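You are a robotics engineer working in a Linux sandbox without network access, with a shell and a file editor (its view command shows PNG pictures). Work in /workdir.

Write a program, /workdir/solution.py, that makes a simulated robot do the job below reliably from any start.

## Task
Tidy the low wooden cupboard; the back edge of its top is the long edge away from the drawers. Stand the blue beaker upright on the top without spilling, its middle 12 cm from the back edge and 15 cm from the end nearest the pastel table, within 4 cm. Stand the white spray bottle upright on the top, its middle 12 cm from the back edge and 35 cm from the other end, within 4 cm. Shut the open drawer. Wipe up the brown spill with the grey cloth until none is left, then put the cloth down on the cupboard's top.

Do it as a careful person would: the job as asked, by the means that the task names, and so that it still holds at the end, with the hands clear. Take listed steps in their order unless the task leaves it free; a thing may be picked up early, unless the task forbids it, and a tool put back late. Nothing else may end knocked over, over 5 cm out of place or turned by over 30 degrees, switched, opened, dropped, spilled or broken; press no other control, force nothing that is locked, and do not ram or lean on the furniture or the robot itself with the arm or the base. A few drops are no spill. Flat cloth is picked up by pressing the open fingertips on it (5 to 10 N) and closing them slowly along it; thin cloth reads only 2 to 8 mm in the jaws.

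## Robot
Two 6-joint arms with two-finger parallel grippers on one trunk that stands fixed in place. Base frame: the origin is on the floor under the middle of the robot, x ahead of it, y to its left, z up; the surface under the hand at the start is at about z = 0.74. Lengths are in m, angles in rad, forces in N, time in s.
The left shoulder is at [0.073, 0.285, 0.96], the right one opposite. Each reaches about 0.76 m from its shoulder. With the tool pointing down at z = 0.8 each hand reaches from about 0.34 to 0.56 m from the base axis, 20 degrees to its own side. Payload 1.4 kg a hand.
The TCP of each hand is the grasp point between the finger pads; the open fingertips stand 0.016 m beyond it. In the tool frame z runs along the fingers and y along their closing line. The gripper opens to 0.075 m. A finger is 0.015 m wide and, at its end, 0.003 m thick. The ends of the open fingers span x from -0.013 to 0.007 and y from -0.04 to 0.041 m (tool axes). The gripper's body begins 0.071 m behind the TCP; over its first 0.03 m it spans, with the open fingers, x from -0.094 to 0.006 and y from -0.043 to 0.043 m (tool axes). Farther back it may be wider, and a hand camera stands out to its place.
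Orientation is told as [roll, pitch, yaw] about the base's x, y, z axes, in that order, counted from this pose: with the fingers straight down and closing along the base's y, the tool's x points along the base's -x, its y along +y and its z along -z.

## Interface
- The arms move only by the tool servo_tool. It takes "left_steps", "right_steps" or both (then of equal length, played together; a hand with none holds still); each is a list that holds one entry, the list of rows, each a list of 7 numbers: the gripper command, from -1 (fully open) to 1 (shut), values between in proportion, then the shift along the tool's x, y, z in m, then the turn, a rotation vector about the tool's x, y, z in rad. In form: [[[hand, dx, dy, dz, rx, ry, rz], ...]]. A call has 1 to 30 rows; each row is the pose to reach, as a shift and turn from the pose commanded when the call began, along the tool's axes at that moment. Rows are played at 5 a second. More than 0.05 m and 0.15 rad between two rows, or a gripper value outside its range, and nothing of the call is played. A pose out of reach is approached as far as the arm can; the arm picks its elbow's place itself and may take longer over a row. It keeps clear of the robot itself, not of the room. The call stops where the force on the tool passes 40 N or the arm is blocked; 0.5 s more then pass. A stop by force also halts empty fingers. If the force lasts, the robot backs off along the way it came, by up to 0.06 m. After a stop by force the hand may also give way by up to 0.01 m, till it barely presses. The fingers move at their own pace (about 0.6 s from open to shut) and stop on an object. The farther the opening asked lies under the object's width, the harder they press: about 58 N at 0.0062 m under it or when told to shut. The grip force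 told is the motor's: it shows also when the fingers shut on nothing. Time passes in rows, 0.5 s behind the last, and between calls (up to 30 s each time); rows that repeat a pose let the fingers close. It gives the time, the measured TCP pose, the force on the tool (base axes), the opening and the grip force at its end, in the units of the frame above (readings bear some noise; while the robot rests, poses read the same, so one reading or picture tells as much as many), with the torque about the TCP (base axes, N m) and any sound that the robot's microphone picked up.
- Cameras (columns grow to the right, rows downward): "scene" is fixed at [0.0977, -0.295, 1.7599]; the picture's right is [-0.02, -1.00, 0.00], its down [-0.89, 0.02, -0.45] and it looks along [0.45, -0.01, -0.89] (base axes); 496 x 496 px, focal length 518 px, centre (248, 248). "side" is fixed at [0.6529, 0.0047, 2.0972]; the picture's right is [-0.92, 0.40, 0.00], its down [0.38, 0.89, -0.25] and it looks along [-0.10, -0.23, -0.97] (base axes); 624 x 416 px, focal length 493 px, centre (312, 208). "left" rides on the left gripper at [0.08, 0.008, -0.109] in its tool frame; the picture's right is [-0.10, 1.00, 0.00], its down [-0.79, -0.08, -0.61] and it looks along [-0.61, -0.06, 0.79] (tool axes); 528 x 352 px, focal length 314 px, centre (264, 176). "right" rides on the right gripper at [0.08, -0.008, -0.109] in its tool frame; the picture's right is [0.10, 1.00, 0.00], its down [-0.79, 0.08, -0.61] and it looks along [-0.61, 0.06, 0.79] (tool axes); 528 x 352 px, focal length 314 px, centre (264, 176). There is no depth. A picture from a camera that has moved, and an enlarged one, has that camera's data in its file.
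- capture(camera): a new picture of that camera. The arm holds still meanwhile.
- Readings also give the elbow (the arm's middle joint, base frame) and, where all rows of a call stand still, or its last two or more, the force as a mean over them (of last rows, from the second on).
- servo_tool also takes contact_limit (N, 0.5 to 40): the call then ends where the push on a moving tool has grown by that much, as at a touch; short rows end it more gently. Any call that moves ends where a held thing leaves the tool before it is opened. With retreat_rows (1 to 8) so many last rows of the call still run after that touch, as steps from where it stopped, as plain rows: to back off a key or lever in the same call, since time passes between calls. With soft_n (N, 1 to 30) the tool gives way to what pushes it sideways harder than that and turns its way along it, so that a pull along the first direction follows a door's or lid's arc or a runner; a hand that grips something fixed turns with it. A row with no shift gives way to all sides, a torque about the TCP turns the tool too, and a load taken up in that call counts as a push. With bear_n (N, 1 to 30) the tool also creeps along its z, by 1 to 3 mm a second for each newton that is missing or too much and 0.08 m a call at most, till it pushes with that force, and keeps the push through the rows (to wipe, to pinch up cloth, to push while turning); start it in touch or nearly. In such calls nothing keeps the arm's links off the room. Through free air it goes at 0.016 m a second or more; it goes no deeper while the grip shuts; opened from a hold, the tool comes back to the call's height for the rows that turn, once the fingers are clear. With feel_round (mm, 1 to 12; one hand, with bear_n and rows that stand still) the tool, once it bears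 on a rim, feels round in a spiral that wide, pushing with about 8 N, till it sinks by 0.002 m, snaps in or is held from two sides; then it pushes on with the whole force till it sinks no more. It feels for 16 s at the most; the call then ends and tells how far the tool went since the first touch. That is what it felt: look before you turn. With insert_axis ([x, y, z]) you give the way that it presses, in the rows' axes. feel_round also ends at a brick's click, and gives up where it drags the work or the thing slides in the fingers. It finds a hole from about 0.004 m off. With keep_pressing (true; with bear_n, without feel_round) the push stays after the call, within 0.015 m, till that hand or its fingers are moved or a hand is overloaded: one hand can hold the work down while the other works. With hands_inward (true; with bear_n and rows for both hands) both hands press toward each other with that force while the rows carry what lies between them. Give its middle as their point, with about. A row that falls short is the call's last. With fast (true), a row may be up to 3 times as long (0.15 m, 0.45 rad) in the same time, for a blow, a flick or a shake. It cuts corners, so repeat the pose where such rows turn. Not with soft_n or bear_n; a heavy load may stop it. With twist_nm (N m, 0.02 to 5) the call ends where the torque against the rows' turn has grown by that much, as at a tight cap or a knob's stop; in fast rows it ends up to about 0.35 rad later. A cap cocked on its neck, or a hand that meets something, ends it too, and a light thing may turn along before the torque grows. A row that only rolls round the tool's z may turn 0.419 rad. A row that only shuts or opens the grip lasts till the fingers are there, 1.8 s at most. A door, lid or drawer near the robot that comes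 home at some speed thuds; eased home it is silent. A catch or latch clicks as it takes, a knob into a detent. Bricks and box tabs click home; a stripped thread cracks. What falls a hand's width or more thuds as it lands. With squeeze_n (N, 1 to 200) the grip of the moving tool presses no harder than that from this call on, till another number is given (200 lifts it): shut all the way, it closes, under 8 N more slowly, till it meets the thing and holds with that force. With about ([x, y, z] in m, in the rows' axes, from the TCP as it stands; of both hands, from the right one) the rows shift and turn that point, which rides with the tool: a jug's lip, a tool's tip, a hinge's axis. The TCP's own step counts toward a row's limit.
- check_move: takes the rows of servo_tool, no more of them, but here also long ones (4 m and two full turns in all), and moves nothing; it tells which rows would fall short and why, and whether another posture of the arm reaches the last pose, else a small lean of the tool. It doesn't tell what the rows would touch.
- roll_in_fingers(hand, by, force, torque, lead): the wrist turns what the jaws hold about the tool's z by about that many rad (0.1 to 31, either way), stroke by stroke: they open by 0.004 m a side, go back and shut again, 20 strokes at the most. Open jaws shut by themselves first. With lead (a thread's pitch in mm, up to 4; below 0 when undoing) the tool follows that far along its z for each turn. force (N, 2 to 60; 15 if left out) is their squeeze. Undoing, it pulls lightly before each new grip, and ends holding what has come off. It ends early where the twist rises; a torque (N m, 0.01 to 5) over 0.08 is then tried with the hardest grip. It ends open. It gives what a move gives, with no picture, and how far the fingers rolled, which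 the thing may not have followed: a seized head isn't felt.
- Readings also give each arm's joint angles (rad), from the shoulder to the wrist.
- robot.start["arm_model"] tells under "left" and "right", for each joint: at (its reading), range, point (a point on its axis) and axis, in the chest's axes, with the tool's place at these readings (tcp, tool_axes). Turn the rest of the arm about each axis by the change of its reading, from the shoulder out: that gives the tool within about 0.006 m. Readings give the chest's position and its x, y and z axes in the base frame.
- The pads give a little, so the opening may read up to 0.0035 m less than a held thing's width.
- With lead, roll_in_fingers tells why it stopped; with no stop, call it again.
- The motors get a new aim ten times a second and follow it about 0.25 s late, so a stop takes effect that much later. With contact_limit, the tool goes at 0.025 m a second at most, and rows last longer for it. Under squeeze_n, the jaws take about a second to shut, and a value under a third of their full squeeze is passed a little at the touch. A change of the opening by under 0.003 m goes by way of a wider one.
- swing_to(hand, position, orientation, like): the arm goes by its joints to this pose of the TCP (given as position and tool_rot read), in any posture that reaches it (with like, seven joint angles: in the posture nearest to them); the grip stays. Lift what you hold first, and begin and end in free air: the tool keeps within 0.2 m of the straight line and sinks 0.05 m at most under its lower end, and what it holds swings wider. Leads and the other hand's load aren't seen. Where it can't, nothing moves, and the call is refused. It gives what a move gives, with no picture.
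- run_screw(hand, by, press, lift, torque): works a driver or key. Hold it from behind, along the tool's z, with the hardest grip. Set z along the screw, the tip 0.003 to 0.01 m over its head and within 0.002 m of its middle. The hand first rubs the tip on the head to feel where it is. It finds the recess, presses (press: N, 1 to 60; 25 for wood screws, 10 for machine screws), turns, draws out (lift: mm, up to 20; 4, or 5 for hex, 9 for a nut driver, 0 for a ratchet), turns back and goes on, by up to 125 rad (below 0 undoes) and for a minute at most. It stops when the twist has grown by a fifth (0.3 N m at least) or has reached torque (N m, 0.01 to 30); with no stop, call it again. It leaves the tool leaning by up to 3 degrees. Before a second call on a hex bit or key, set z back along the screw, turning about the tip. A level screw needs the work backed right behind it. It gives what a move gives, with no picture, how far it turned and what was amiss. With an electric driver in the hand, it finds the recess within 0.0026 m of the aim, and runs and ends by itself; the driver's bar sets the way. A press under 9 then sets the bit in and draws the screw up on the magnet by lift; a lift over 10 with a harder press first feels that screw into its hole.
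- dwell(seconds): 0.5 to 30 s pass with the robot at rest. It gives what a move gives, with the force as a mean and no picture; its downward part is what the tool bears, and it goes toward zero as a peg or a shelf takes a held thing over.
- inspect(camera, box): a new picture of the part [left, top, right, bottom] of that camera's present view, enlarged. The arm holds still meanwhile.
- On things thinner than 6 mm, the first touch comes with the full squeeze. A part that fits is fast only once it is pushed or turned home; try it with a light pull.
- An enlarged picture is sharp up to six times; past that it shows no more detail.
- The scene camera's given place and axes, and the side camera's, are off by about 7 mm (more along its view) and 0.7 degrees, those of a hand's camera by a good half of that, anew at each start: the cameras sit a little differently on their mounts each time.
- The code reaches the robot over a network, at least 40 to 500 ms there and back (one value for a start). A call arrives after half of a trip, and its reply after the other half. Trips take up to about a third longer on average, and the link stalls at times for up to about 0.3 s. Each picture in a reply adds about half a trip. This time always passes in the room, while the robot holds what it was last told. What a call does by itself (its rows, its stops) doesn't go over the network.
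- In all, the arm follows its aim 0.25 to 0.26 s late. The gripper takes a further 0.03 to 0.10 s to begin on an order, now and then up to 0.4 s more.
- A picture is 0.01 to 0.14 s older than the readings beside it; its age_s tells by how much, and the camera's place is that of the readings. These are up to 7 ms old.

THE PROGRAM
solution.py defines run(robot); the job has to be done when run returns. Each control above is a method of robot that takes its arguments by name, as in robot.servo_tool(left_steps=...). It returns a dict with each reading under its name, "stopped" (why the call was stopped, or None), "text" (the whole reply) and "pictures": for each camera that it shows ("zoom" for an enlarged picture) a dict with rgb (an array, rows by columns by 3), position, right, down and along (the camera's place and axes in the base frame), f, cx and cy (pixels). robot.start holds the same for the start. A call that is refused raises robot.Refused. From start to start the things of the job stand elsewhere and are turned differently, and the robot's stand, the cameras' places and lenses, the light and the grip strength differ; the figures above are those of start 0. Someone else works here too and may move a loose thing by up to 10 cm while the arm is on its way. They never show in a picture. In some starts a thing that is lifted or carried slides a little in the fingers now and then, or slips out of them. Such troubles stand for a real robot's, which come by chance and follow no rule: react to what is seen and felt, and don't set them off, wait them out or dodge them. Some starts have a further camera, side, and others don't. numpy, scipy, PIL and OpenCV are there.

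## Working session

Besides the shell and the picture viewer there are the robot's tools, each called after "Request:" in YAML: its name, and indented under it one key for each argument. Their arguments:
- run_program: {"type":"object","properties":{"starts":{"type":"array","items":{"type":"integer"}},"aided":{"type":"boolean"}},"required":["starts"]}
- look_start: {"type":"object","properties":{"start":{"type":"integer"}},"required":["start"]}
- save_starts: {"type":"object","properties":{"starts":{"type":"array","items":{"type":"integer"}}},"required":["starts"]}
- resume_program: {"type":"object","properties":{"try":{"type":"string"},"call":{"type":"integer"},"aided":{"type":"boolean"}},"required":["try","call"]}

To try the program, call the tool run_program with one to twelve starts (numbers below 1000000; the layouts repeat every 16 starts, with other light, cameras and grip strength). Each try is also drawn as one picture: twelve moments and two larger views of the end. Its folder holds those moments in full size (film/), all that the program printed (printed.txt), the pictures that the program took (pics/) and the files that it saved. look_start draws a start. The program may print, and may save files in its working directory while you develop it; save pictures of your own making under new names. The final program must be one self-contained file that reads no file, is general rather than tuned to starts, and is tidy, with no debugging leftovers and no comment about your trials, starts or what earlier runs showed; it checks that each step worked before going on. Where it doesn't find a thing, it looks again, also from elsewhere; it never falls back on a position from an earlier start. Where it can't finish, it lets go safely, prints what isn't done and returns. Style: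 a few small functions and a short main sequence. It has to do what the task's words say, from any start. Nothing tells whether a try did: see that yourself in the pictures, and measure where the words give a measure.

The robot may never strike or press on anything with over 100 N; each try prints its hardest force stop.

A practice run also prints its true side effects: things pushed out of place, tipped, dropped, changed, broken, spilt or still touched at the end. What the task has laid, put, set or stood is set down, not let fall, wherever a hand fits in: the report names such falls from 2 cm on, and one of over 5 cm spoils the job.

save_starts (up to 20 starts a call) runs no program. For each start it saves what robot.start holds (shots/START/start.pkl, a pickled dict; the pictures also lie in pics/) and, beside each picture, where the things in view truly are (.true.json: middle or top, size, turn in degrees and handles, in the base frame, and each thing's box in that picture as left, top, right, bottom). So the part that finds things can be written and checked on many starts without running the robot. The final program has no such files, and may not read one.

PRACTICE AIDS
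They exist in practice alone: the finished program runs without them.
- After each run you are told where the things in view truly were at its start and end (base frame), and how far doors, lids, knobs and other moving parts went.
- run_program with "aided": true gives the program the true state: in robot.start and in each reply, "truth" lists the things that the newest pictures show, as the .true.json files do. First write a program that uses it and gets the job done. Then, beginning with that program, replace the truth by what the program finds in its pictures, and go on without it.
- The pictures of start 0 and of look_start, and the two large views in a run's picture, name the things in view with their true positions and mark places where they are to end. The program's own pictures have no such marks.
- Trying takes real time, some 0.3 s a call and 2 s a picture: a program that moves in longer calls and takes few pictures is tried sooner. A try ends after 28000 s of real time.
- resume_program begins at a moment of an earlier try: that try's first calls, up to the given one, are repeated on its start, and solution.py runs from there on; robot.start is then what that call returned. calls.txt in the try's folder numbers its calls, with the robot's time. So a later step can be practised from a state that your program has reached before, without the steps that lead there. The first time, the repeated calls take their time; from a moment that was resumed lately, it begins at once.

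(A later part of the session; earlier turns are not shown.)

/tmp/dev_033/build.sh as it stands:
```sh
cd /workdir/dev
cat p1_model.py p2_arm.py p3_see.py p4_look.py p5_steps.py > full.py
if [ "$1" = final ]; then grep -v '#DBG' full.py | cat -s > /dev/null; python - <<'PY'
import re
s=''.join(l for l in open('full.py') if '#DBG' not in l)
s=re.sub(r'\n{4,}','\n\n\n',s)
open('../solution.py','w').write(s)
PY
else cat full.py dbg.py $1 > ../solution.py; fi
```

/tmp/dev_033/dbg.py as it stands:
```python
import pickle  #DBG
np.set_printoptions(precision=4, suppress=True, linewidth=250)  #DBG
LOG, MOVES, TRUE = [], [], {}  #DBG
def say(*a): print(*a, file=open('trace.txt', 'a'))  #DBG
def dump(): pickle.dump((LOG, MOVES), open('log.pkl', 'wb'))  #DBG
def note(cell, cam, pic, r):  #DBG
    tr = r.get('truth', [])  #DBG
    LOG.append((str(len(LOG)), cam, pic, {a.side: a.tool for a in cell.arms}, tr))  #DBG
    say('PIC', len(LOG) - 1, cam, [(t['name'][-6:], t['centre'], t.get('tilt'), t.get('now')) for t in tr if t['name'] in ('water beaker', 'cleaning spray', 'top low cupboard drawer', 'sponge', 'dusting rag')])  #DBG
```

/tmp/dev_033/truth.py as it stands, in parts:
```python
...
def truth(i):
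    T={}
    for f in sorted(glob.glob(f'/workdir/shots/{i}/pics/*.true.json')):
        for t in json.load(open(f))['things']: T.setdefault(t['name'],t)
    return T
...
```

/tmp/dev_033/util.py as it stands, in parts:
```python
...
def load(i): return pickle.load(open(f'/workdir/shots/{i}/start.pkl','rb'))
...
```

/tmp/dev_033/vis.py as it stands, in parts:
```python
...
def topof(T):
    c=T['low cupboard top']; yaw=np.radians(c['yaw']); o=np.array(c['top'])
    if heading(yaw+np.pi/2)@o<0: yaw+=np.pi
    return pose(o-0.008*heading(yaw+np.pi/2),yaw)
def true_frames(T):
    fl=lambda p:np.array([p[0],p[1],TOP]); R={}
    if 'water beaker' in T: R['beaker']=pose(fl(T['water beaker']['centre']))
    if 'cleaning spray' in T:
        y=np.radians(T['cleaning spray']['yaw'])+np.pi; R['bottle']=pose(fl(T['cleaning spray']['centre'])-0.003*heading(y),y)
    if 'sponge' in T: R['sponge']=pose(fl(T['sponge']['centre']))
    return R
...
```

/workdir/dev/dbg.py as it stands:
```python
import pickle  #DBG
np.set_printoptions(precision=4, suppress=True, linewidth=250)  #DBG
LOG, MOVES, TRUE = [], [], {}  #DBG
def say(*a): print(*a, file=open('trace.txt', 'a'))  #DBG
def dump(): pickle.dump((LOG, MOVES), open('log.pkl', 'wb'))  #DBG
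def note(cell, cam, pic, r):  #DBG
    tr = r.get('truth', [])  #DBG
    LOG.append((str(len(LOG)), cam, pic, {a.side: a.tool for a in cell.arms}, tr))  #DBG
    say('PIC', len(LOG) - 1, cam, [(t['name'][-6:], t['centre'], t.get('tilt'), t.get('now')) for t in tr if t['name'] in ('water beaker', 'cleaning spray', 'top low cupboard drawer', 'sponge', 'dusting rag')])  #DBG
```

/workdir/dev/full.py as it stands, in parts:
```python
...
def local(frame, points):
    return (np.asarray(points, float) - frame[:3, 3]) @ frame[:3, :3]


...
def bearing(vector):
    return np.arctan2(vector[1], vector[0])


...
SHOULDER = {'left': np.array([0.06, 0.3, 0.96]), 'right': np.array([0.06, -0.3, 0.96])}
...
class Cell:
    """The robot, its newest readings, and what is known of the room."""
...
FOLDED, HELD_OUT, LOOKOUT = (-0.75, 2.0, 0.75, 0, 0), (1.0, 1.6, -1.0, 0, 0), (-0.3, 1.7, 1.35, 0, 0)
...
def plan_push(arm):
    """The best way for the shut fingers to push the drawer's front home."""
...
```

```bash
cd /workdir/runs; diff <(sed -n '/^def plan_push/,/^def drawer_is_shut/p' 033_start50/solution.py | grep -v DBG) <(sed -n '/^def plan_push/,/^def drawer_is_shut/p' 041_start150/solution.py| grep -v DBG); grep -h "plan push" 041*/trace.txt 033*/trace.txt | grep -v "push [a-z]* -[0-9]\.[0-9]* .*xx" | cut -c1-300
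```

```text
plan push left 0.0171 [ 0.149   0.46   -0.3049  0.5295  1.1932 -0.1896  0.9098  1.2707] hard [353. 485. 597. 690.] elbow [1.22 1.23 1.2  1.14] slack [0.29 0.25 0.2  0.13] bend [0.37 0.33 0.3  0.26] room [0.031, 0.037, 0.035, 0.03]
plan push right -0.0587 [ 0.2343  0.46    0.2625  0.7558 -1.0823  0.3915  0.7985 -1.0801] hard [1914. 3007. 4566. 7230.] elbow [1.69 1.44 1.17 0.76] slack [0.25 0.23 0.17 0.03] bend [0.64 0.63 0.61 0.6 ] room [0.047, 0.038, 0.036, 0.018]
plan push left -1.3352 [0.3442 0.4206 1.0321 1.0913 2.3021 1.0872 1.1197 2.2707] hard [367. 371. 375. 380.] elbow [0.24 0.24 0.24 0.24] slack [-0.2 -0.2 -0.2 -0.2] bend [0.28 0.27 0.27 0.27] room [-1.2, -1.2, -1.2, -1.2]
plan push right 0.0195 [-0.1855  0.4578  0.3135  0.5024 -1.3607  0.143   0.9079 -1.3392] hard [333. 441. 539. 617.] elbow [1.15 1.16 1.11 1.02] slack [0.29 0.26 0.2  0.12] bend [0.37 0.33 0.29 0.26] room [0.031, 0.036, 0.036, 0.03]
plan push left -0.1134 [ 0.2236  0.4593 -0.7976  0.9048  0.9871 -0.5271  0.7545  0.9269] hard [1304. 1805. 2519. 3129.] elbow [1.63 1.45 1.21 0.83] slack [0.06 0.23 0.2  0.09] bend [0.42 0.51 0.56 0.6 ] room [-0.046, -0.044, -0.047, -0.047]
plan push right 0.0125 [-0.1384  0.4599  0.7279  0.6326 -0.6906  0.445   1.0042 -0.8948] hard [181. 258. 346. 443.] elbow [0.78 0.93 0.95 0.92] slack [0.15 0.17 0.14 0.08] bend [0.47 0.41 0.35 0.3 ] room [0.034, 0.033, 0.035, 0.029]
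plan push left -0.0375 [-0.215   0.46    0.412   0.8384 -1.6343  0.4139  0.8012 -1.6056] hard [1122. 1701. 2749. 5527.] elbow [1.78 1.6  1.4  1.12] slack [0.08 0.14 0.15 0.1 ] bend [0.57 0.58 0.59 0.59] room [0.025, 0.033, 0.033, 0.025]
plan push right 0.0167 [-0.1132  0.4565  0.2062  0.369  -1.2027  0.1937  0.8717 -1.2769] hard [243. 346. 470. 615.] elbow [1.14 1.18 1.18 1.17] slack [0.31 0.28 0.24 0.18] bend [0.4  0.36 0.32 0.28] room [0.028, 0.03, 0.03, 0.028]
plan push left -0.1209 [ 0.2062  0.46   -0.6772  0.8642  0.878  -0.3649  0.7363  0.999 ] hard [1529. 2281. 3405. 4313.] elbow [1.67 1.47 1.22 0.81] slack [0.25 0.24 0.2  0.08] bend [0.5  0.57 0.61 0.63] room [-0.048, -0.046, -0.048, -0.049]
plan push right 0.018 [-0.1439  0.457   0.7422  0.8225 -0.5388  0.4744  1.0411 -0.8593] hard [205. 292. 382. 481.] elbow [0.81 0.94 0.99 1.  ] slack [0.12 0.14 0.13 0.1 ] bend [0.41 0.37 0.33 0.29] room [0.03, 0.03, 0.032, 0.029]
plan push left -0.1092 [ 0.1996  0.46   -0.7685  0.9075  0.9596 -0.5087  0.7677  0.9882] hard [1311. 1791. 2566. 3529.] elbow [1.66 1.48 1.25 0.89] slack [0.1  0.24 0.2  0.1 ] bend [0.42 0.5  0.55 0.59] room [-0.04, -0.043, -0.046, -0.046]
plan push right 0.0132 [-0.1457  0.46    0.9417  0.8979 -0.6017  0.5282  1.0206 -0.7456] hard [208. 302. 389. 469.] elbow [0.91 1.   1.03 1.01] slack [0.1  0.12 0.11 0.09] bend [0.42 0.38 0.35 0.32] room [0.026, 0.028, 0.03, 0.026]
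plan push left -0.123 [ 0.212   0.46   -0.6048  0.8033  0.947  -0.3845  0.732   1.0326] hard [1662. 2403. 3352. 4219.] elbow [1.68 1.45 1.19 0.78] slack [0.27 0.26 0.2  0.07] bend [0.54 0.59 0.61 0.62] room [-0.048, -0.05, -0.049, -0.05]
plan push right 0.021 [-0.1441  0.46    0.8582  0.9578 -0.6283  0.4817  1.0748 -0.8788] hard [237. 333. 418. 499.] elbow [0.96 1.02 1.04 1.02] slack [0.14 0.14 0.13 0.1 ] bend [0.38 0.34 0.31 0.28] room [0.03, 0.03, 0.032, 0.03]
plan push left 0.0183 [ 0.1432  0.4561 -0.2095  0.5041  1.3582 -0.0927  0.8861  1.4376] hard [346. 462. 567. 656.] elbow [1.2  1.19 1.15 1.06] slack [0.28 0.24 0.19 0.12] bend [0.36 0.32 0.29 0.25] room [0.029, 0.035, 0.034, 0.029]
plan push right -0.0663 [ 0.24    0.46    0.4434  0.5101 -1.1179  0.3872  0.7835 -1.2671] hard [1453. 2231. 3700. 9171.] elbow [1.63 1.39 1.13 0.72] slack [0.37 0.29 0.19 0.01] bend [0.7  0.67 0.63 0.59] room [0.063, 0.037, 0.038, 0.016]
plan push left -0.05 [-0.2357  0.46   -0.3429  0.7864  1.2845 -0.4079  0.7956  1.2646] hard [1741. 2817. 4494. 8079.] elbow [1.71 1.46 1.21 0.85] slack [0.21 0.21 0.16 0.05] bend [0.6  0.6  0.6  0.59] room [0.042, 0.039, 0.035, 0.021]
plan push right 0.0182 [-0.1686  0.4596  0.3632  0.5433 -1.126   0.2189  0.9133 -1.2488] hard [340. 465. 566. 646.] elbow [1.18 1.19 1.16 1.08] slack [0.29 0.25 0.2  0.13] bend [0.37 0.33 0.3  0.27] room [0.032, 0.037, 0.035, 0.03]
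plan push left -0.1057 [ 0.1713  0.4599 -0.6266  1.0163  1.0105 -0.5476  0.7827  0.8792] hard [1344. 1814. 2396. 2612.] elbow [1.62 1.45 1.23 0.86] slack [0.14 0.19 0.18 0.1 ] bend [0.35 0.45 0.51 0.56] room [-0.018, -0.042, -0.044, -0.046]
plan push right 0.0154 [-0.1532  0.4599  0.8674  0.8878 -0.5133  0.5459  1.0707 -0.6585] hard [203. 294. 379. 463.] elbow [0.84 0.96 1.   1.01] slack [0.1  0.12 0.11 0.09] bend [0.41 0.37 0.34 0.31] room [0.027, 0.028, 0.031, 0.027]
plan push left -0.032 [-0.2355  0.4599 -0.4563  0.9527  0.8621 -0.4173  0.9179  0.963 ] hard [1405. 1840. 2612. 4297.] elbow [1.74 1.55 1.33 1.03] slack [0.17 0.18 0.16 0.08] bend [0.43 0.47 0.5  0.51] room [0.041, 0.037, 0.037, 0.026]
plan push right 0.0179 [-0.1194  0.4583  0.2384  0.4613 -0.9427  0.2425  0.915  -1.188 ] hard [245. 348. 474. 616.] elbow [1.11 1.15 1.17 1.17] slack [0.31 0.29 0.25 0.19] bend [0.4  0.36 0.32 0.28] room [0.03, 0.033, 0.034, 0.029]
plan push left 0.0156 [ 0.1692  0.46   -0.2618  0.4538  1.3201 -0.1071  0.861   1.3791] hard [325. 440. 547. 640.] elbow [1.21 1.2  1.15 1.06] slack [0.28 0.25 0.19 0.12] bend [0.37 0.33 0.3  0.26] room [0.028, 0.034, 0.033, 0.027]
plan push right -0.0568 [ 0.2681  0.46    0.3502  0.8241 -1.1901  0.4049  0.7825 -1.1928] hard [1652. 2711. 4514. 7597.] elbow [1.71 1.48 1.2  0.78] slack [0.2  0.21 0.17 0.03] bend [0.59 0.6  0.6  0.6 ] room [0.04, 0.039, 0.036, 0.019]
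plan push left 0.0186 [ 0.1502  0.4586 -0.2698  0.5234  1.4054 -0.0991  0.8869  1.4362] hard [364. 476. 565. 635.] elbow [1.21 1.2  1.14 1.04] slack [0.29 0.25 0.19 0.12] bend [0.36 0.32 0.29 0.25] room [0.03, 0.036, 0.034, 0.029]
plan push right -0.0625 [ 0.2589  0.46   -0.275   0.6733  1.2782 -0.3608  0.7385  1.3405] hard [1887. 2797. 4213. 7444.] elbow [1.67 1.42 1.15 0.75] slack [0.28 0.24 0.17 0.03] bend [0.66 0.66 0.64 0.63] room [0.051, 0.038, 0.037, 0.018]
plan push left -0.1166 [ 0.1774  0.46   -0.5577  0.827   0.8512 -0.4185  0.7546  0.9556] hard [1647. 2357. 3243. 4118.] elbow [1.71 1.48 1.22 0.84] slack [0.26 0.25 0.21 0.09] bend [0.55 0.59 0.61 0.62] room [-0.047, -0.048, -0.049, -0.048]
plan push right 0.0209 [-0.1455  0.46    0.7695  0.8984 -0.5153  0.4388  1.0753 -0.7501] hard [231. 327. 416. 505.] elbow [0.94 1.02 1.05 1.04] slack [0.15 0.15 0.13 0.1 ] bend [0.39 0.34 0.31 0.28] room [0.03, 0.031, 0.033, 0.03]
plan push left -0.0302 [-0.1679  0.4597 -0.7622  0.7732  0.7106 -0.48    0.966   0.8661] hard [1025. 1391. 1911. 2959.] elbow [1.62 1.44 1.25 1.  ] slack [0.11 0.26 0.18 0.07] bend [0.44 0.44 0.45 0.45] room [0.064, 0.032, 0.034, 0.026]
plan push right -0.0001 [ 0.1216  0.4327 -0.6713  0.3032 -2.5    -0.4336  0.6034 -2.5   ] hard [282. 361. 452. 580.] elbow [1.33 1.27 1.24 1.2 ] slack [0.24 0.19 0.15 0.11] bend [0.39 0.34 0.31 0.28] room [0.006, 0.006, 0.01, 0.005]
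plan push left -0.1208 [ 0.208   0.46   -0.0519  0.8251  0.0102 -0.0968  0.8313  0.0768] hard [1681. 2454. 3387. 4399.] elbow [1.77 1.53 1.25 0.85] slack [0.27 0.26 0.21 0.09] bend [0.67 0.67 0.66 0.65] room [-0.048, -0.049, -0.049, -0.049]
plan push right 0.0084 [-0.1372  0.4509  0.5091  0.4959 -0.6689  0.4055  0.9088 -0.9939] hard [172. 228. 315. 433.] elbow [0.63 0.84 0.93 0.97] slack [0.09 0.14 0.14 0.11] bend [0.48 0.43 0.37 0.32] room [0.026, 0.027, 0.03, 0.026]
plan push left -1.1261 [-0.1358  0.46   -0.3698  0.7147  1.2836 -0.3604  0.7753  1.3152] hard [ 1956.  3067.  5187. 11826.] elbow [1.69 1.43 1.13 0.63] slack [ 0.26  0.23  0.15 -0.03] bend [0.64 0.63 0.62 0.6 ] room [0.048, 0.038, 0.032, -1.033]
plan push right 0.0172 [-0.1127  0.4587  0.3135  0.4463 -1.1873  0.2117  0.8597 -1.2823] hard [278. 380. 484. 581.] elbow [1.   1.03 1.01 0.94] slack [0.25 0.23 0.19 0.11] bend [0.37 0.34 0.31 0.27] room [0.028, 0.036, 0.034, 0.027]
plan push left -0.0637 [-0.2479  0.4596 -0.5238  0.6254  1.2026 -0.3878  0.8159  1.1019] hard [1790. 2588. 4013. 8584.] elbow [1.67 1.42 1.15 0.74] slack [0.2  0.27 0.18 0.01] bend [0.64 0.63 0.61 0.59] room [0.057, 0.037, 0.037, 0.016]
plan push right 0.0162 [-0.1633  0.4598  0.3723  0.4591 -1.1841  0.1936  0.8873 -1.2612] hard [313. 439. 554. 650.] elbow [1.2  1.21 1.18 1.09] slack [0.29 0.25 0.2  0.12] bend [0.38 0.34 0.31 0.27] room [0.031, 0.037, 0.035, 0.028]
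plan push left -0.0364 [-0.1278  0.46    0.0478  0.8149 -1.2055  0.1992  0.8676 -1.2629] hard [1325. 1677. 2335. 3925.] elbow [1.8  1.61 1.41 1.13] slack [0.17 0.18 0.16 0.09] bend [0.57 0.59 0.6  0.59] room [0.041, 0.04, 0.036, 0.027]
plan push right -0.0018 [ 0.1566  0.4477 -0.8089  0.3    -2.3398 -0.5152  0.6546 -2.4587] hard [285. 363. 477. 652.] elbow [1.53 1.44 1.36 1.3 ] slack [0.29 0.23 0.18 0.12] bend [0.39 0.34 0.31 0.27] room [0.009, 0.009, 0.012, 0.008]
plan push left -0.1087 [ 0.2348  0.46   -0.7702  0.9856  0.6896 -0.5537  0.7799  0.8604] hard [1260. 1686. 2346. 2998.] elbow [1.64 1.47 1.24 0.87] slack [0.21 0.22 0.2  0.1 ] bend [0.39 0.48 0.54 0.59] room [-0.042, -0.046, -0.045, -0.046]
plan push right 0.0156 [-0.1457  0.46    0.8512  0.8662 -0.6015  0.5028  1.0391 -0.8047] hard [200. 284. 368. 452.] elbow [0.8  0.92 0.97 0.97] slack [0.1  0.13 0.12 0.1 ] bend [0.41 0.37 0.34 0.31] room [0.028, 0.03, 0.032, 0.028]
plan push left 0.0192 [ 0.1616  0.4577 -0.2385  0.5435  1.1248 -0.1655  0.9219  1.2815] hard [315. 427. 537. 635.] elbow [1.12 1.14 1.12 1.06] slack [0.28 0.25 0.2  0.13] bend [0.37 0.33 0.3  0.26] room [0.03, 0.036, 0.036, 0.03]
plan push right -1.3352 [-0.3492  0.42   -1.1225  1.0344 -2.4761 -1.1362  1.1077 -2.4963] hard [347. 359. 372. 386.] elbow [0.24 0.24 0.24 0.24] slack [-0.2 -0.2 -0.2 -0.2] bend [0.29 0.28 0.28 0.27] room [-1.2, -1.2, -1.2, -1.2]
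plan push left -0.1109 [ 0.1968  0.4599 -0.6038  0.83    0.881  -0.4737  0.7769  0.9452] hard [1551. 2135. 2916. 3894.] elbow [1.73 1.5  1.25 0.89] slack [0.26 0.25 0.21 0.1 ] bend [0.53 0.56 0.58 0.6 ] room [-0.047, -0.047, -0.048, -0.048]
plan push right 0.0176 [-0.1506  0.46    0.7977  0.8686 -0.5556  0.5224  1.0641 -0.7151] hard [213. 306. 404. 508.] elbow [0.85 1.   1.07 1.11] slack [0.11 0.14 0.14 0.12] bend [0.4  0.36 0.33 0.3 ] room [0.028, 0.03, 0.033, 0.028]
```

```bash
cd /workdir/dev; ls ../shots | tr '\n' ' '; cat t_plan.py; cat fake.py | head -40; nproc
```

```text
0 1 10 11 12 13 14 15 16 17 18 19 2 20 21 22 23 24 25 26 27 28 29 3 30 31 32 33 34 35 4 5 6 7 8 9 import sys,time,os
exec(open('full.py').read()); exec(open('dbg.py').read())
from truth import truth
from util import load
src=open('vis.py').read(); exec(src[src.index('np.set_print'):])
say=lambda *a:print('  ',*a) if (a[0].startswith('plan') and not any(isinstance(x,float) and x<-0.3 for x in a)) else None
class R: pass
what=sys.argv[1]
for i in map(int,sys.argv[2:]):
    r=R(); r.start=dict(load(i)); T=truth(i)
    for side,g in (('left',-1),('right',1)):
        q=(0,*FOLDED); r.start[side+'_joint angles']=[-1.2,q[1],0,q[2],q[3],np.pi/2,0]
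    cell=Cell(r); cell.top=topof(T); cell.things=true_frames(T); cell.drawer=0.1; print(i); t=time.time()
    for n in GRASPS:
        if n in what: [plan_carry(a,n,cell.things[n]) for a in cell.arms]
        cell.things[n]=shifted(cell.things[n],place(cell.top,GRASPS[n].goal)-cell.things[n][:3,3])
    if 'push' in what: [plan_push(a) for a in cell.arms]
    cell.cloth_place=np.array([-.278,-.085,0]); cell.drawer=0
    for mid,rad in (((-.278,-.085,0),0.11),((-0.035,-0.17,0),0.055),((0.05,-0.17,0),0.055),((0.04,-0.07,0),0.07)):
      if 'wipe' in what: [plan_wipe(a,np.array(mid),rad,np.array([(-.08,-.185,0),(.045,-.185,0),(.045,-.075,0),(-.08,-.075,0)])) for a in cell.arms]
    print('   t',round(time.time()-t,1))
"""kinematic stand-in for the robot, to catch slips in the code before a real try"""
import numpy as np,pickle,json,glob,sys,importlib.util,time
from scipy.spatial.transform import Rotation
from truth import truth
def loadsol(f='/workdir/solution.py'):
    sp=importlib.util.spec_from_file_location('sol',f); S=importlib.util.module_from_spec(sp); sp.loader.exec_module(S); return S
class Fake:
    class Refused(Exception): pass
    def __init__(s,S,i):
        s.S=S; s.start=pickle.load(open(f'/workdir/shots/{i}/start.pkl','rb')); s.start['truth']=list(truth(i).values()); s.r=dict(s.start); s.rows=0
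    def servo_tool(s,left_steps=None,right_steps=None,**kw):
        S=s.S; s.r=dict(s.r)
        for side,st in(('left',left_steps),('right',right_steps)):
            if not st: continue
            rows=np.array(st[0]); assert len(rows)<=30; s.rows+=len(rows)
            T=S.pose(s.r[side+'_position']); T[:3,:3]=Rotation.from_euler('xyz',s.r[side+'_tool_rot']).as_matrix()*[-1,1,-1]
            P=np.vstack([np.zeros(6),rows[:,1:]]); assert np.linalg.norm(np.diff(P[:,:3],axis=0),axis=1).max()<0.05
            R=Rotation.from_rotvec(P[:,3:]); assert (R[:-1].inv()*R[1:]).magnitude().max()<0.15
            D=S.pose(rows[-1,1:4]); D[:3,:3]=R[-1].as_matrix(); T=T@D
            q=S.inverse(side,T)[0]
            if (q<[-2.58,-1.54,0.2403,-1.54,-1.54,-2.06]).any() or (q>[2.58,2.06,3.05,1.54,1.54,2.06]).any(): print('FAKE: unreachable',T[:3,3]); continue
            g=1 if side=='right' else -1
            s.r[side+'_position']=T[:3,3].round(4).tolist(); s.r[side+'_tool_rot']=Rotation.from_matrix(T[:3,:3]*[-1,1,-1]).as_euler('xyz').round(3).tolist()
            s.r[side+'_joint angles']=[g*q[0],q[1],0,q[2],q[3],np.pi/2-g*q[4],g*q[5]]; s.r[side+'_finger_gap']=(1-rows[-1,0])*0.0375
        return s.r
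    def dwell(s,**k): return s.r
    def capture(s,camera): return s.start
    def inspect(s,camera,box): return dict(s.start,pictures={"zoom":s.start["pictures"][camera]})
if __name__=='__main__':
    import io,contextlib,warnings; warnings.simplefilter('ignore')
    S=loadsol()
    for i in map(int,sys.argv[1:]):
        f=Fake(S,i); b=io.StringIO(); t=time.time()
        try:
            with contextlib.redirect_stdout(b): S.run(f)
        finally: print(i,round(time.time()-t,1),'s rows',f.rows,'\n  '.join(l for l in b.getvalue().split('\n') if l.startswith(('plan','FAKE'))))
2
```

```bash
cd /workdir/dev; export OMP_NUM_THREADS=1; cat > t_push.py <<'E'
import sys,time,os
exec(open('full.py').read()); exec(open('dbg.py').read())
from truth import truth
from util import load
src=open('vis.py').read(); exec(src[src.index('np.set_print'):])
OUT=[]
say=lambda *a:OUT.append(a) if a[0].startswith('plan') else None
class R: pass
for i in map(int,sys.argv[1:]):
    r=R(); r.start=dict(load(i)); T=truth(i)
    for side,g in (('left',-1),('right',1)):
        q=(0,*FOLDED); r.start[side+'_joint angles']=[-1.2,q[1],0,q[2],q[3],np.pi/2,0]
    cell=Cell(r); cell.top=topof(T); cell.things=true_frames(T); cell.drawer=0.1; t=time.time(); res=[]
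    for seed in range(4):
        for a in cell.arms: a.offset=cell.rng.uniform(-.03,.03,3)*(seed>0)
        OUT.clear(); [plan_push(a) for a in cell.arms]
        o=max(OUT,key=lambda a:a[2]); res.append(f'{o[1][0]} {o[2]:.3f} x{o[3][0]:.2f} r{o[3][7]:.1f} rm{min(o[-1])*1000:.0f}')
    print(i,' | '.join(res),round(time.time()-t),flush=True)
E
bash build.sh; (python t_push.py $(seq 0 17) > a.txt & python t_push.py $(seq 18 35) > b.txt; wait); cat a.txt b.txt
```

```text
0 r 0.015 x-0.11 r-1.2 rm27 | r 0.014 x-0.13 r-1.0 rm27 | r 0.016 x-0.12 r-1.1 rm28 | r 0.013 x-0.11 r-1.2 rm26 23
1 l 0.018 x0.16 r1.3 rm30 | l 0.020 x0.18 r1.4 rm30 | l 0.018 x0.15 r1.3 rm30 | l 0.018 x0.16 r1.3 rm30 20
2 r 0.001 x0.16 r-2.5 rm11 | r 0.002 x0.12 r-2.5 rm7 | r -0.001 x0.13 r-2.5 rm6 | r -0.002 x0.16 r-2.5 rm8 22
3 r 0.001 x0.16 r-2.5 rm11 | r 0.002 x0.12 r-2.5 rm7 | r -0.001 x0.13 r-2.5 rm6 | r -0.002 x0.16 r-2.5 rm8 23
4 r 0.019 x-0.16 r-0.5 rm27 | r 0.019 x-0.15 r-0.7 rm29 | r 0.019 x-0.15 r-0.9 rm30 | r 0.019 x-0.15 r-0.7 rm29 21
5 r 0.019 x-0.16 r-0.5 rm27 | r 0.019 x-0.15 r-0.7 rm29 | r 0.019 x-0.15 r-0.9 rm30 | r 0.019 x-0.15 r-0.7 rm29 20
6 r 0.019 x-0.16 r-0.5 rm27 | r 0.019 x-0.15 r-0.7 rm29 | r 0.019 x-0.15 r-0.9 rm30 | r 0.019 x-0.15 r-0.7 rm29 18
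7 l 0.018 x0.16 r1.3 rm30 | l 0.020 x0.18 r1.4 rm30 | l 0.018 x0.15 r1.3 rm30 | l 0.018 x0.16 r1.3 rm30 23
8 r 0.013 x-0.12 r-1.1 rm24 | r 0.013 x-0.12 r-1.0 rm25 | r 0.015 x-0.12 r-1.2 rm25 | r 0.012 x-0.12 r-1.1 rm24 22
9 l 0.018 x0.16 r1.3 rm29 | l 0.020 x0.19 r1.3 rm30 | l 0.018 x0.13 r1.4 rm30 | l 0.018 x0.15 r1.3 rm29 18
10 r 0.018 x-0.18 r-1.2 rm29 | r 0.019 x-0.15 r-1.3 rm30 | r 0.019 x-0.17 r-1.3 rm30 | r 0.017 x-0.16 r-1.3 rm29 23
11 r 0.018 x-0.18 r-1.2 rm29 | r 0.019 x-0.15 r-1.3 rm30 | r 0.019 x-0.17 r-1.3 rm30 | r 0.017 x-0.16 r-1.3 rm29 19
12 r 0.018 x-0.18 r-1.2 rm29 | r 0.019 x-0.15 r-1.3 rm30 | r 0.019 x-0.17 r-1.3 rm30 | r 0.017 x-0.16 r-1.3 rm29 18
13 r 0.019 x-0.16 r-0.5 rm27 | r 0.019 x-0.15 r-0.7 rm29 | r 0.019 x-0.15 r-0.9 rm30 | r 0.019 x-0.15 r-0.7 rm29 18
14 r 0.019 x-0.16 r-0.5 rm27 | r 0.019 x-0.15 r-0.7 rm29 | r 0.019 x-0.15 r-0.9 rm30 | r 0.019 x-0.15 r-0.7 rm29 18
15 r 0.019 x-0.16 r-0.5 rm27 | r 0.019 x-0.15 r-0.7 rm29 | r 0.019 x-0.15 r-0.9 rm30 | r 0.019 x-0.15 r-0.7 rm29 18
16 r 0.015 x-0.11 r-1.2 rm27 | r 0.014 x-0.13 r-1.0 rm27 | r 0.016 x-0.12 r-1.1 rm28 | r 0.013 x-0.11 r-1.2 rm26 19
17 l 0.018 x0.16 r1.3 rm30 | l 0.020 x0.18 r1.4 rm30 | l 0.018 x0.15 r1.3 rm30 | l 0.018 x0.16 r1.3 rm30 19
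18 r 0.001 x0.16 r-2.5 rm11 | r 0.002 x0.12 r-2.5 rm7 | r -0.001 x0.13 r-2.5 rm6 | r -0.002 x0.16 r-2.5 rm8 23
19 r 0.001 x0.16 r-2.5 rm11 | r 0.002 x0.12 r-2.5 rm7 | r -0.001 x0.13 r-2.5 rm6 | r -0.002 x0.16 r-2.5 rm8 22
20 r 0.019 x-0.16 r-0.5 rm27 | r 0.019 x-0.15 r-0.7 rm29 | r 0.019 x-0.15 r-0.9 rm30 | r 0.019 x-0.15 r-0.7 rm29 20
21 r 0.019 x-0.16 r-0.5 rm27 | r 0.019 x-0.15 r-0.7 rm29 | r 0.019 x-0.15 r-0.9 rm30 | r 0.019 x-0.15 r-0.7 rm29 23
22 r 0.019 x-0.16 r-0.5 rm27 | r 0.019 x-0.15 r-0.7 rm29 | r 0.019 x-0.15 r-0.9 rm30 | r 0.019 x-0.15 r-0.7 rm29 21
23 l 0.018 x0.16 r1.3 rm30 | l 0.020 x0.18 r1.4 rm30 | l 0.018 x0.15 r1.3 rm30 | l 0.018 x0.16 r1.3 rm30 19
24 r 0.013 x-0.12 r-1.1 rm24 | r 0.013 x-0.12 r-1.0 rm25 | r 0.015 x-0.12 r-1.2 rm25 | r 0.012 x-0.12 r-1.1 rm24 17
25 l 0.018 x0.16 r1.3 rm30 | l 0.020 x0.18 r1.4 rm30 | l 0.018 x0.15 r1.3 rm30 | l 0.018 x0.16 r1.3 rm30 18
26 r 0.018 x-0.18 r-1.2 rm29 | r 0.019 x-0.15 r-1.3 rm30 | r 0.019 x-0.17 r-1.3 rm30 | r 0.017 x-0.16 r-1.3 rm29 19
27 r 0.018 x-0.18 r-1.2 rm29 | r 0.019 x-0.15 r-1.3 rm30 | r 0.019 x-0.17 r-1.3 rm30 | r 0.017 x-0.16 r-1.3 rm29 21
28 r 0.018 x-0.18 r-1.2 rm29 | r 0.019 x-0.15 r-1.3 rm30 | r 0.019 x-0.17 r-1.3 rm30 | r 0.017 x-0.16 r-1.3 rm29 22
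29 r 0.019 x-0.16 r-0.5 rm27 | r 0.019 x-0.15 r-0.7 rm29 | r 0.019 x-0.15 r-0.9 rm30 | r 0.019 x-0.15 r-0.7 rm29 19
30 r 0.019 x-0.16 r-0.5 rm27 | r 0.019 x-0.15 r-0.7 rm29 | r 0.019 x-0.15 r-0.9 rm30 | r 0.019 x-0.15 r-0.7 rm29 20
31 r 0.019 x-0.16 r-0.5 rm27 | r 0.019 x-0.15 r-0.7 rm29 | r 0.019 x-0.15 r-0.9 rm30 | r 0.019 x-0.15 r-0.7 rm29 19
32 r 0.015 x-0.11 r-1.2 rm27 | r 0.014 x-0.13 r-1.0 rm27 | r 0.016 x-0.12 r-1.1 rm28 | r 0.013 x-0.11 r-1.2 rm26 18
33 l 0.018 x0.16 r1.3 rm30 | l 0.020 x0.18 r1.4 rm30 | l 0.018 x0.15 r1.3 rm30 | l 0.018 x0.16 r1.3 rm30 17
34 r 0.001 x0.16 r-2.5 rm11 | r 0.002 x0.12 r-2.5 rm7 | r -0.001 x0.13 r-2.5 rm6 | r -0.002 x0.16 r-2.5 rm8 19
35 r 0.001 x0.16 r-2.5 rm11 | r 0.002 x0.12 r-2.5 rm7 | r -0.001 x0.13 r-2.5 rm6 | r -0.002 x0.16 r-2.5 rm8 19
```

```bash
cd /workdir/dev; export OMP_NUM_THREADS=1; cat > t_push2.py <<'E'
import sys,time,os
exec(open('full.py').read()); exec(open('dbg.py').read())
from truth import truth
from util import load
src=open('vis.py').read(); exec(src[src.index('np.set_print'):])
say=lambda *a:print(*a) if a[0].startswith('plan') else None
class R: pass
for i in (0,1,2,4,8,10):
    T=topof(truth(i)); print(i,T[:3,3],np.degrees(bearing(T[:3,0])).round(1),'shoulders',local(T,SHOULDER['left']),local(T,SHOULDER['right']),'base',local(T,[0,0,0]))
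i=2
r=R(); r.start=dict(load(i)); T=truth(i)
for side,g in (('left',-1),('right',1)):
    q=(0,*FOLDED); r.start[side+'_joint angles']=[-1.2,q[1],0,q[2],q[3],np.pi/2,0]
cell=Cell(r); cell.top=topof(T); cell.things=true_frames(T); cell.drawer=0.1
B=best
for xs in ((-.36,-.2),(-.2,-.05),(-.05,.1),(.1,.36)):
  for rs in ((-3.2,-1.8),(-1.8,0),(0,1.8),(1.8,3.2)):
    def best(value,low,high,*a):
        low,high=np.array(low),np.array(high); low[0],high[0]=xs; low[[4,7]],high[[4,7]]=rs
        return B(value,low,high,*a)
    for a in cell.arms:
        o=[]; say=lambda *a:o.append(a); plan_push(a)
        if o[0][2]>-0.04: print(xs,rs,*o[0][1:])
E
python t_push2.py
```

```text
0 [ 0.5   -0.358  0.74 ] -135.0 shoulders [-0.154 -0.777  0.22 ] [ 0.27  -0.353  0.22 ] base [ 0.1   -0.607 -0.74 ]
1 [0.5   0.429 0.74 ] -45.0 shoulders [-0.22  -0.403  0.22 ] [ 0.204 -0.827  0.22 ] base [-0.05  -0.657 -0.74 ]
2 [ 0.57  -0.287  0.74 ] -135.0 shoulders [-0.054 -0.776  0.22 ] [ 0.37  -0.352  0.22 ] base [ 0.2   -0.606 -0.74 ]
4 [ 0.3   -0.507  0.74 ] -180.0 shoulders [ 0.24  -0.807  0.22 ] [ 0.24  -0.207  0.22 ] base [ 0.3   -0.507 -0.74 ]
8 [ 0.57  -0.358  0.74 ] -135.0 shoulders [-0.105 -0.826  0.22 ] [ 0.32  -0.402  0.22 ] base [ 0.15  -0.657 -0.74 ]
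10 [ 0.5   -0.429  0.74 ] -135.0 shoulders [-0.204 -0.827  0.22 ] [ 0.22  -0.403  0.22 ] base [ 0.05  -0.657 -0.74 ]
(-0.36, -0.2) (0, 1.8) left -0.0308 [-0.2    0.46  -0.402  0.921  1.03  -0.357  0.91   1.025] hard [1481. 1894. 2597. 4060.] elbow [1.68 1.49 1.27 0.97] slack [0.2  0.19 0.15 0.07] bend [0.38 0.43 0.46 0.48] room [0.048, 0.039, 0.039, 0.027]
(-0.2, -0.05) (-3.2, -1.8) right -0.0245 [-0.05   0.459  0.643  0.527 -1.83   0.508  0.849 -1.851] hard [344. 474. 584. 672.] elbow [1.03 1.12 1.15 1.13] slack [0.2  0.19 0.16 0.1 ] bend [0.4  0.35 0.32 0.29] room [-0.006, 0.0, 0.002, -0.013]
(-0.2, -0.05) (-1.8, 0) left -0.0365 [-0.117  0.46   0.098  0.823 -1.229  0.219  0.859 -1.268] hard [1343. 1753. 2459. 4100.] elbow [1.78 1.59 1.39 1.13] slack [0.16 0.18 0.16 0.1 ] bend [0.58 0.59 0.6  0.59] room [0.039, 0.039, 0.036, 0.027]
(-0.2, -0.05) (-1.8, 0) right -0.0047 [-0.127  0.46   1.005  0.615 -0.416  0.612  0.824 -0.766] hard [231. 355. 457. 531.] elbow [0.99 1.01 0.97 0.84] slack [0.22 0.2  0.16 0.09] bend [0.44 0.42 0.4  0.37] room [0.014, 0.025, 0.019, 0.013]
(-0.2, -0.05) (0, 1.8) left -0.0287 [-0.149  0.46  -0.42   0.877  0.955 -0.426  0.915  0.939] hard [1453. 1915. 2586. 3817.] elbow [1.77 1.57 1.35 1.06] slack [0.21 0.21 0.18 0.1 ] bend [0.47 0.49 0.5  0.5 ] room [0.046, 0.038, 0.038, 0.025]
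(-0.2, -0.05) (0, 1.8) right -0.019 [-0.114  0.459  0.544  0.691  0.258  0.322  0.965  0.04 ] hard [235. 342. 440. 528.] elbow [0.95 0.99 0.96 0.88] slack [0.21 0.19 0.16 0.1 ] bend [0.42 0.4  0.38 0.36] room [0.007, 0.018, 0.0, -0.004]
(-0.2, -0.05) (1.8, 3.2) right -0.021 [-0.052  0.46   0.305  0.42   3.039  0.104  0.612  3.002] hard [340. 426. 493. 549.] elbow [0.97 1.01 1.   0.94] slack [0.17 0.17 0.14 0.1 ] bend [0.37 0.33 0.3  0.27] room [-0.012, -0.004, -0.012, -0.013]
(-0.05, 0.1) (-3.2, -1.8) right -0.0016 [ 0.1    0.422 -0.252  0.3   -1.996 -0.195  0.604 -2.074] hard [294. 388. 493. 620.] elbow [1.29 1.27 1.25 1.2 ] slack [0.22 0.18 0.15 0.11] bend [0.39 0.35 0.31 0.28] room [0.003, 0.003, 0.008, 0.003]
(-0.05, 0.1) (-1.8, 0) right -0.0046 [ 0.1    0.42  -0.154  0.373 -1.646 -0.201  0.639 -1.8  ] hard [299. 390. 483. 587.] elbow [1.28 1.27 1.24 1.18] slack [0.21 0.18 0.14 0.1 ] bend [0.39 0.35 0.32 0.29] room [-0.0, 0.002, 0.007, -0.002]
(-0.05, 0.1) (0, 1.8) right -0.0112 [ 0.1    0.42  -0.04   0.401  0.    -0.018  1.048  0.119] hard [ 280.  497.  729. 1006.] elbow [1.67 1.61 1.54 1.44] slack [0.08 0.07 0.07 0.1 ] bend [0.4  0.36 0.31 0.26] room [0.007, 0.008, 0.009, 0.007]
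(-0.05, 0.1) (1.8, 3.2) right -0.0172 [ 0.079  0.446 -0.557  0.301  3.146 -0.17   0.692  3.106] hard [312. 428. 583. 812.] elbow [1.2  1.18 1.19 1.23] slack [0.24 0.18 0.14 0.1 ] bend [0.39 0.33 0.28 0.23] room [-0.002, -0.001, 0.002, -0.002]
(0.1, 0.36) (-3.2, -1.8) right 0.0019 [ 0.167  0.46  -0.957  0.3   -2.544 -0.559  0.747 -2.81 ] hard [284. 366. 488. 693.] elbow [1.61 1.45 1.33 1.25] slack [0.37 0.28 0.19 0.11] bend [0.38 0.34 0.3  0.25] room [0.017, 0.017, 0.022, 0.017]
(0.1, 0.36) (-1.8, 0) right -0.0039 [ 0.12   0.42  -0.249  0.347 -1.777 -0.199  0.676 -1.78 ] hard [302. 403. 518. 662.] elbow [1.36 1.34 1.3  1.26] slack [0.22 0.19 0.15 0.1 ] bend [0.4  0.35 0.31 0.28] room [0.001, 0.001, 0.008, 0.001]
(0.1, 0.36) (0, 1.8) right -0.0091 [ 0.112  0.426 -0.077  0.339  0.028 -0.042  1.074  0.032] hard [ 266.  494.  733. 1010.] elbow [1.77 1.69 1.58 1.45] slack [0.05 0.06 0.08 0.1 ] bend [0.4  0.36 0.31 0.25] room [0.011, 0.013, 0.016, 0.011]
(0.1, 0.36) (1.8, 3.2) right -0.0098 [ 0.183  0.46  -1.178  0.498  3.04  -0.697  0.74   3.197] hard [295. 371. 483. 671.] elbow [1.31 1.26 1.24 1.26] slack [0.22 0.17 0.13 0.1 ] bend [0.37 0.33 0.29 0.26] room [0.004, 0.007, 0.017, 0.004]
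```

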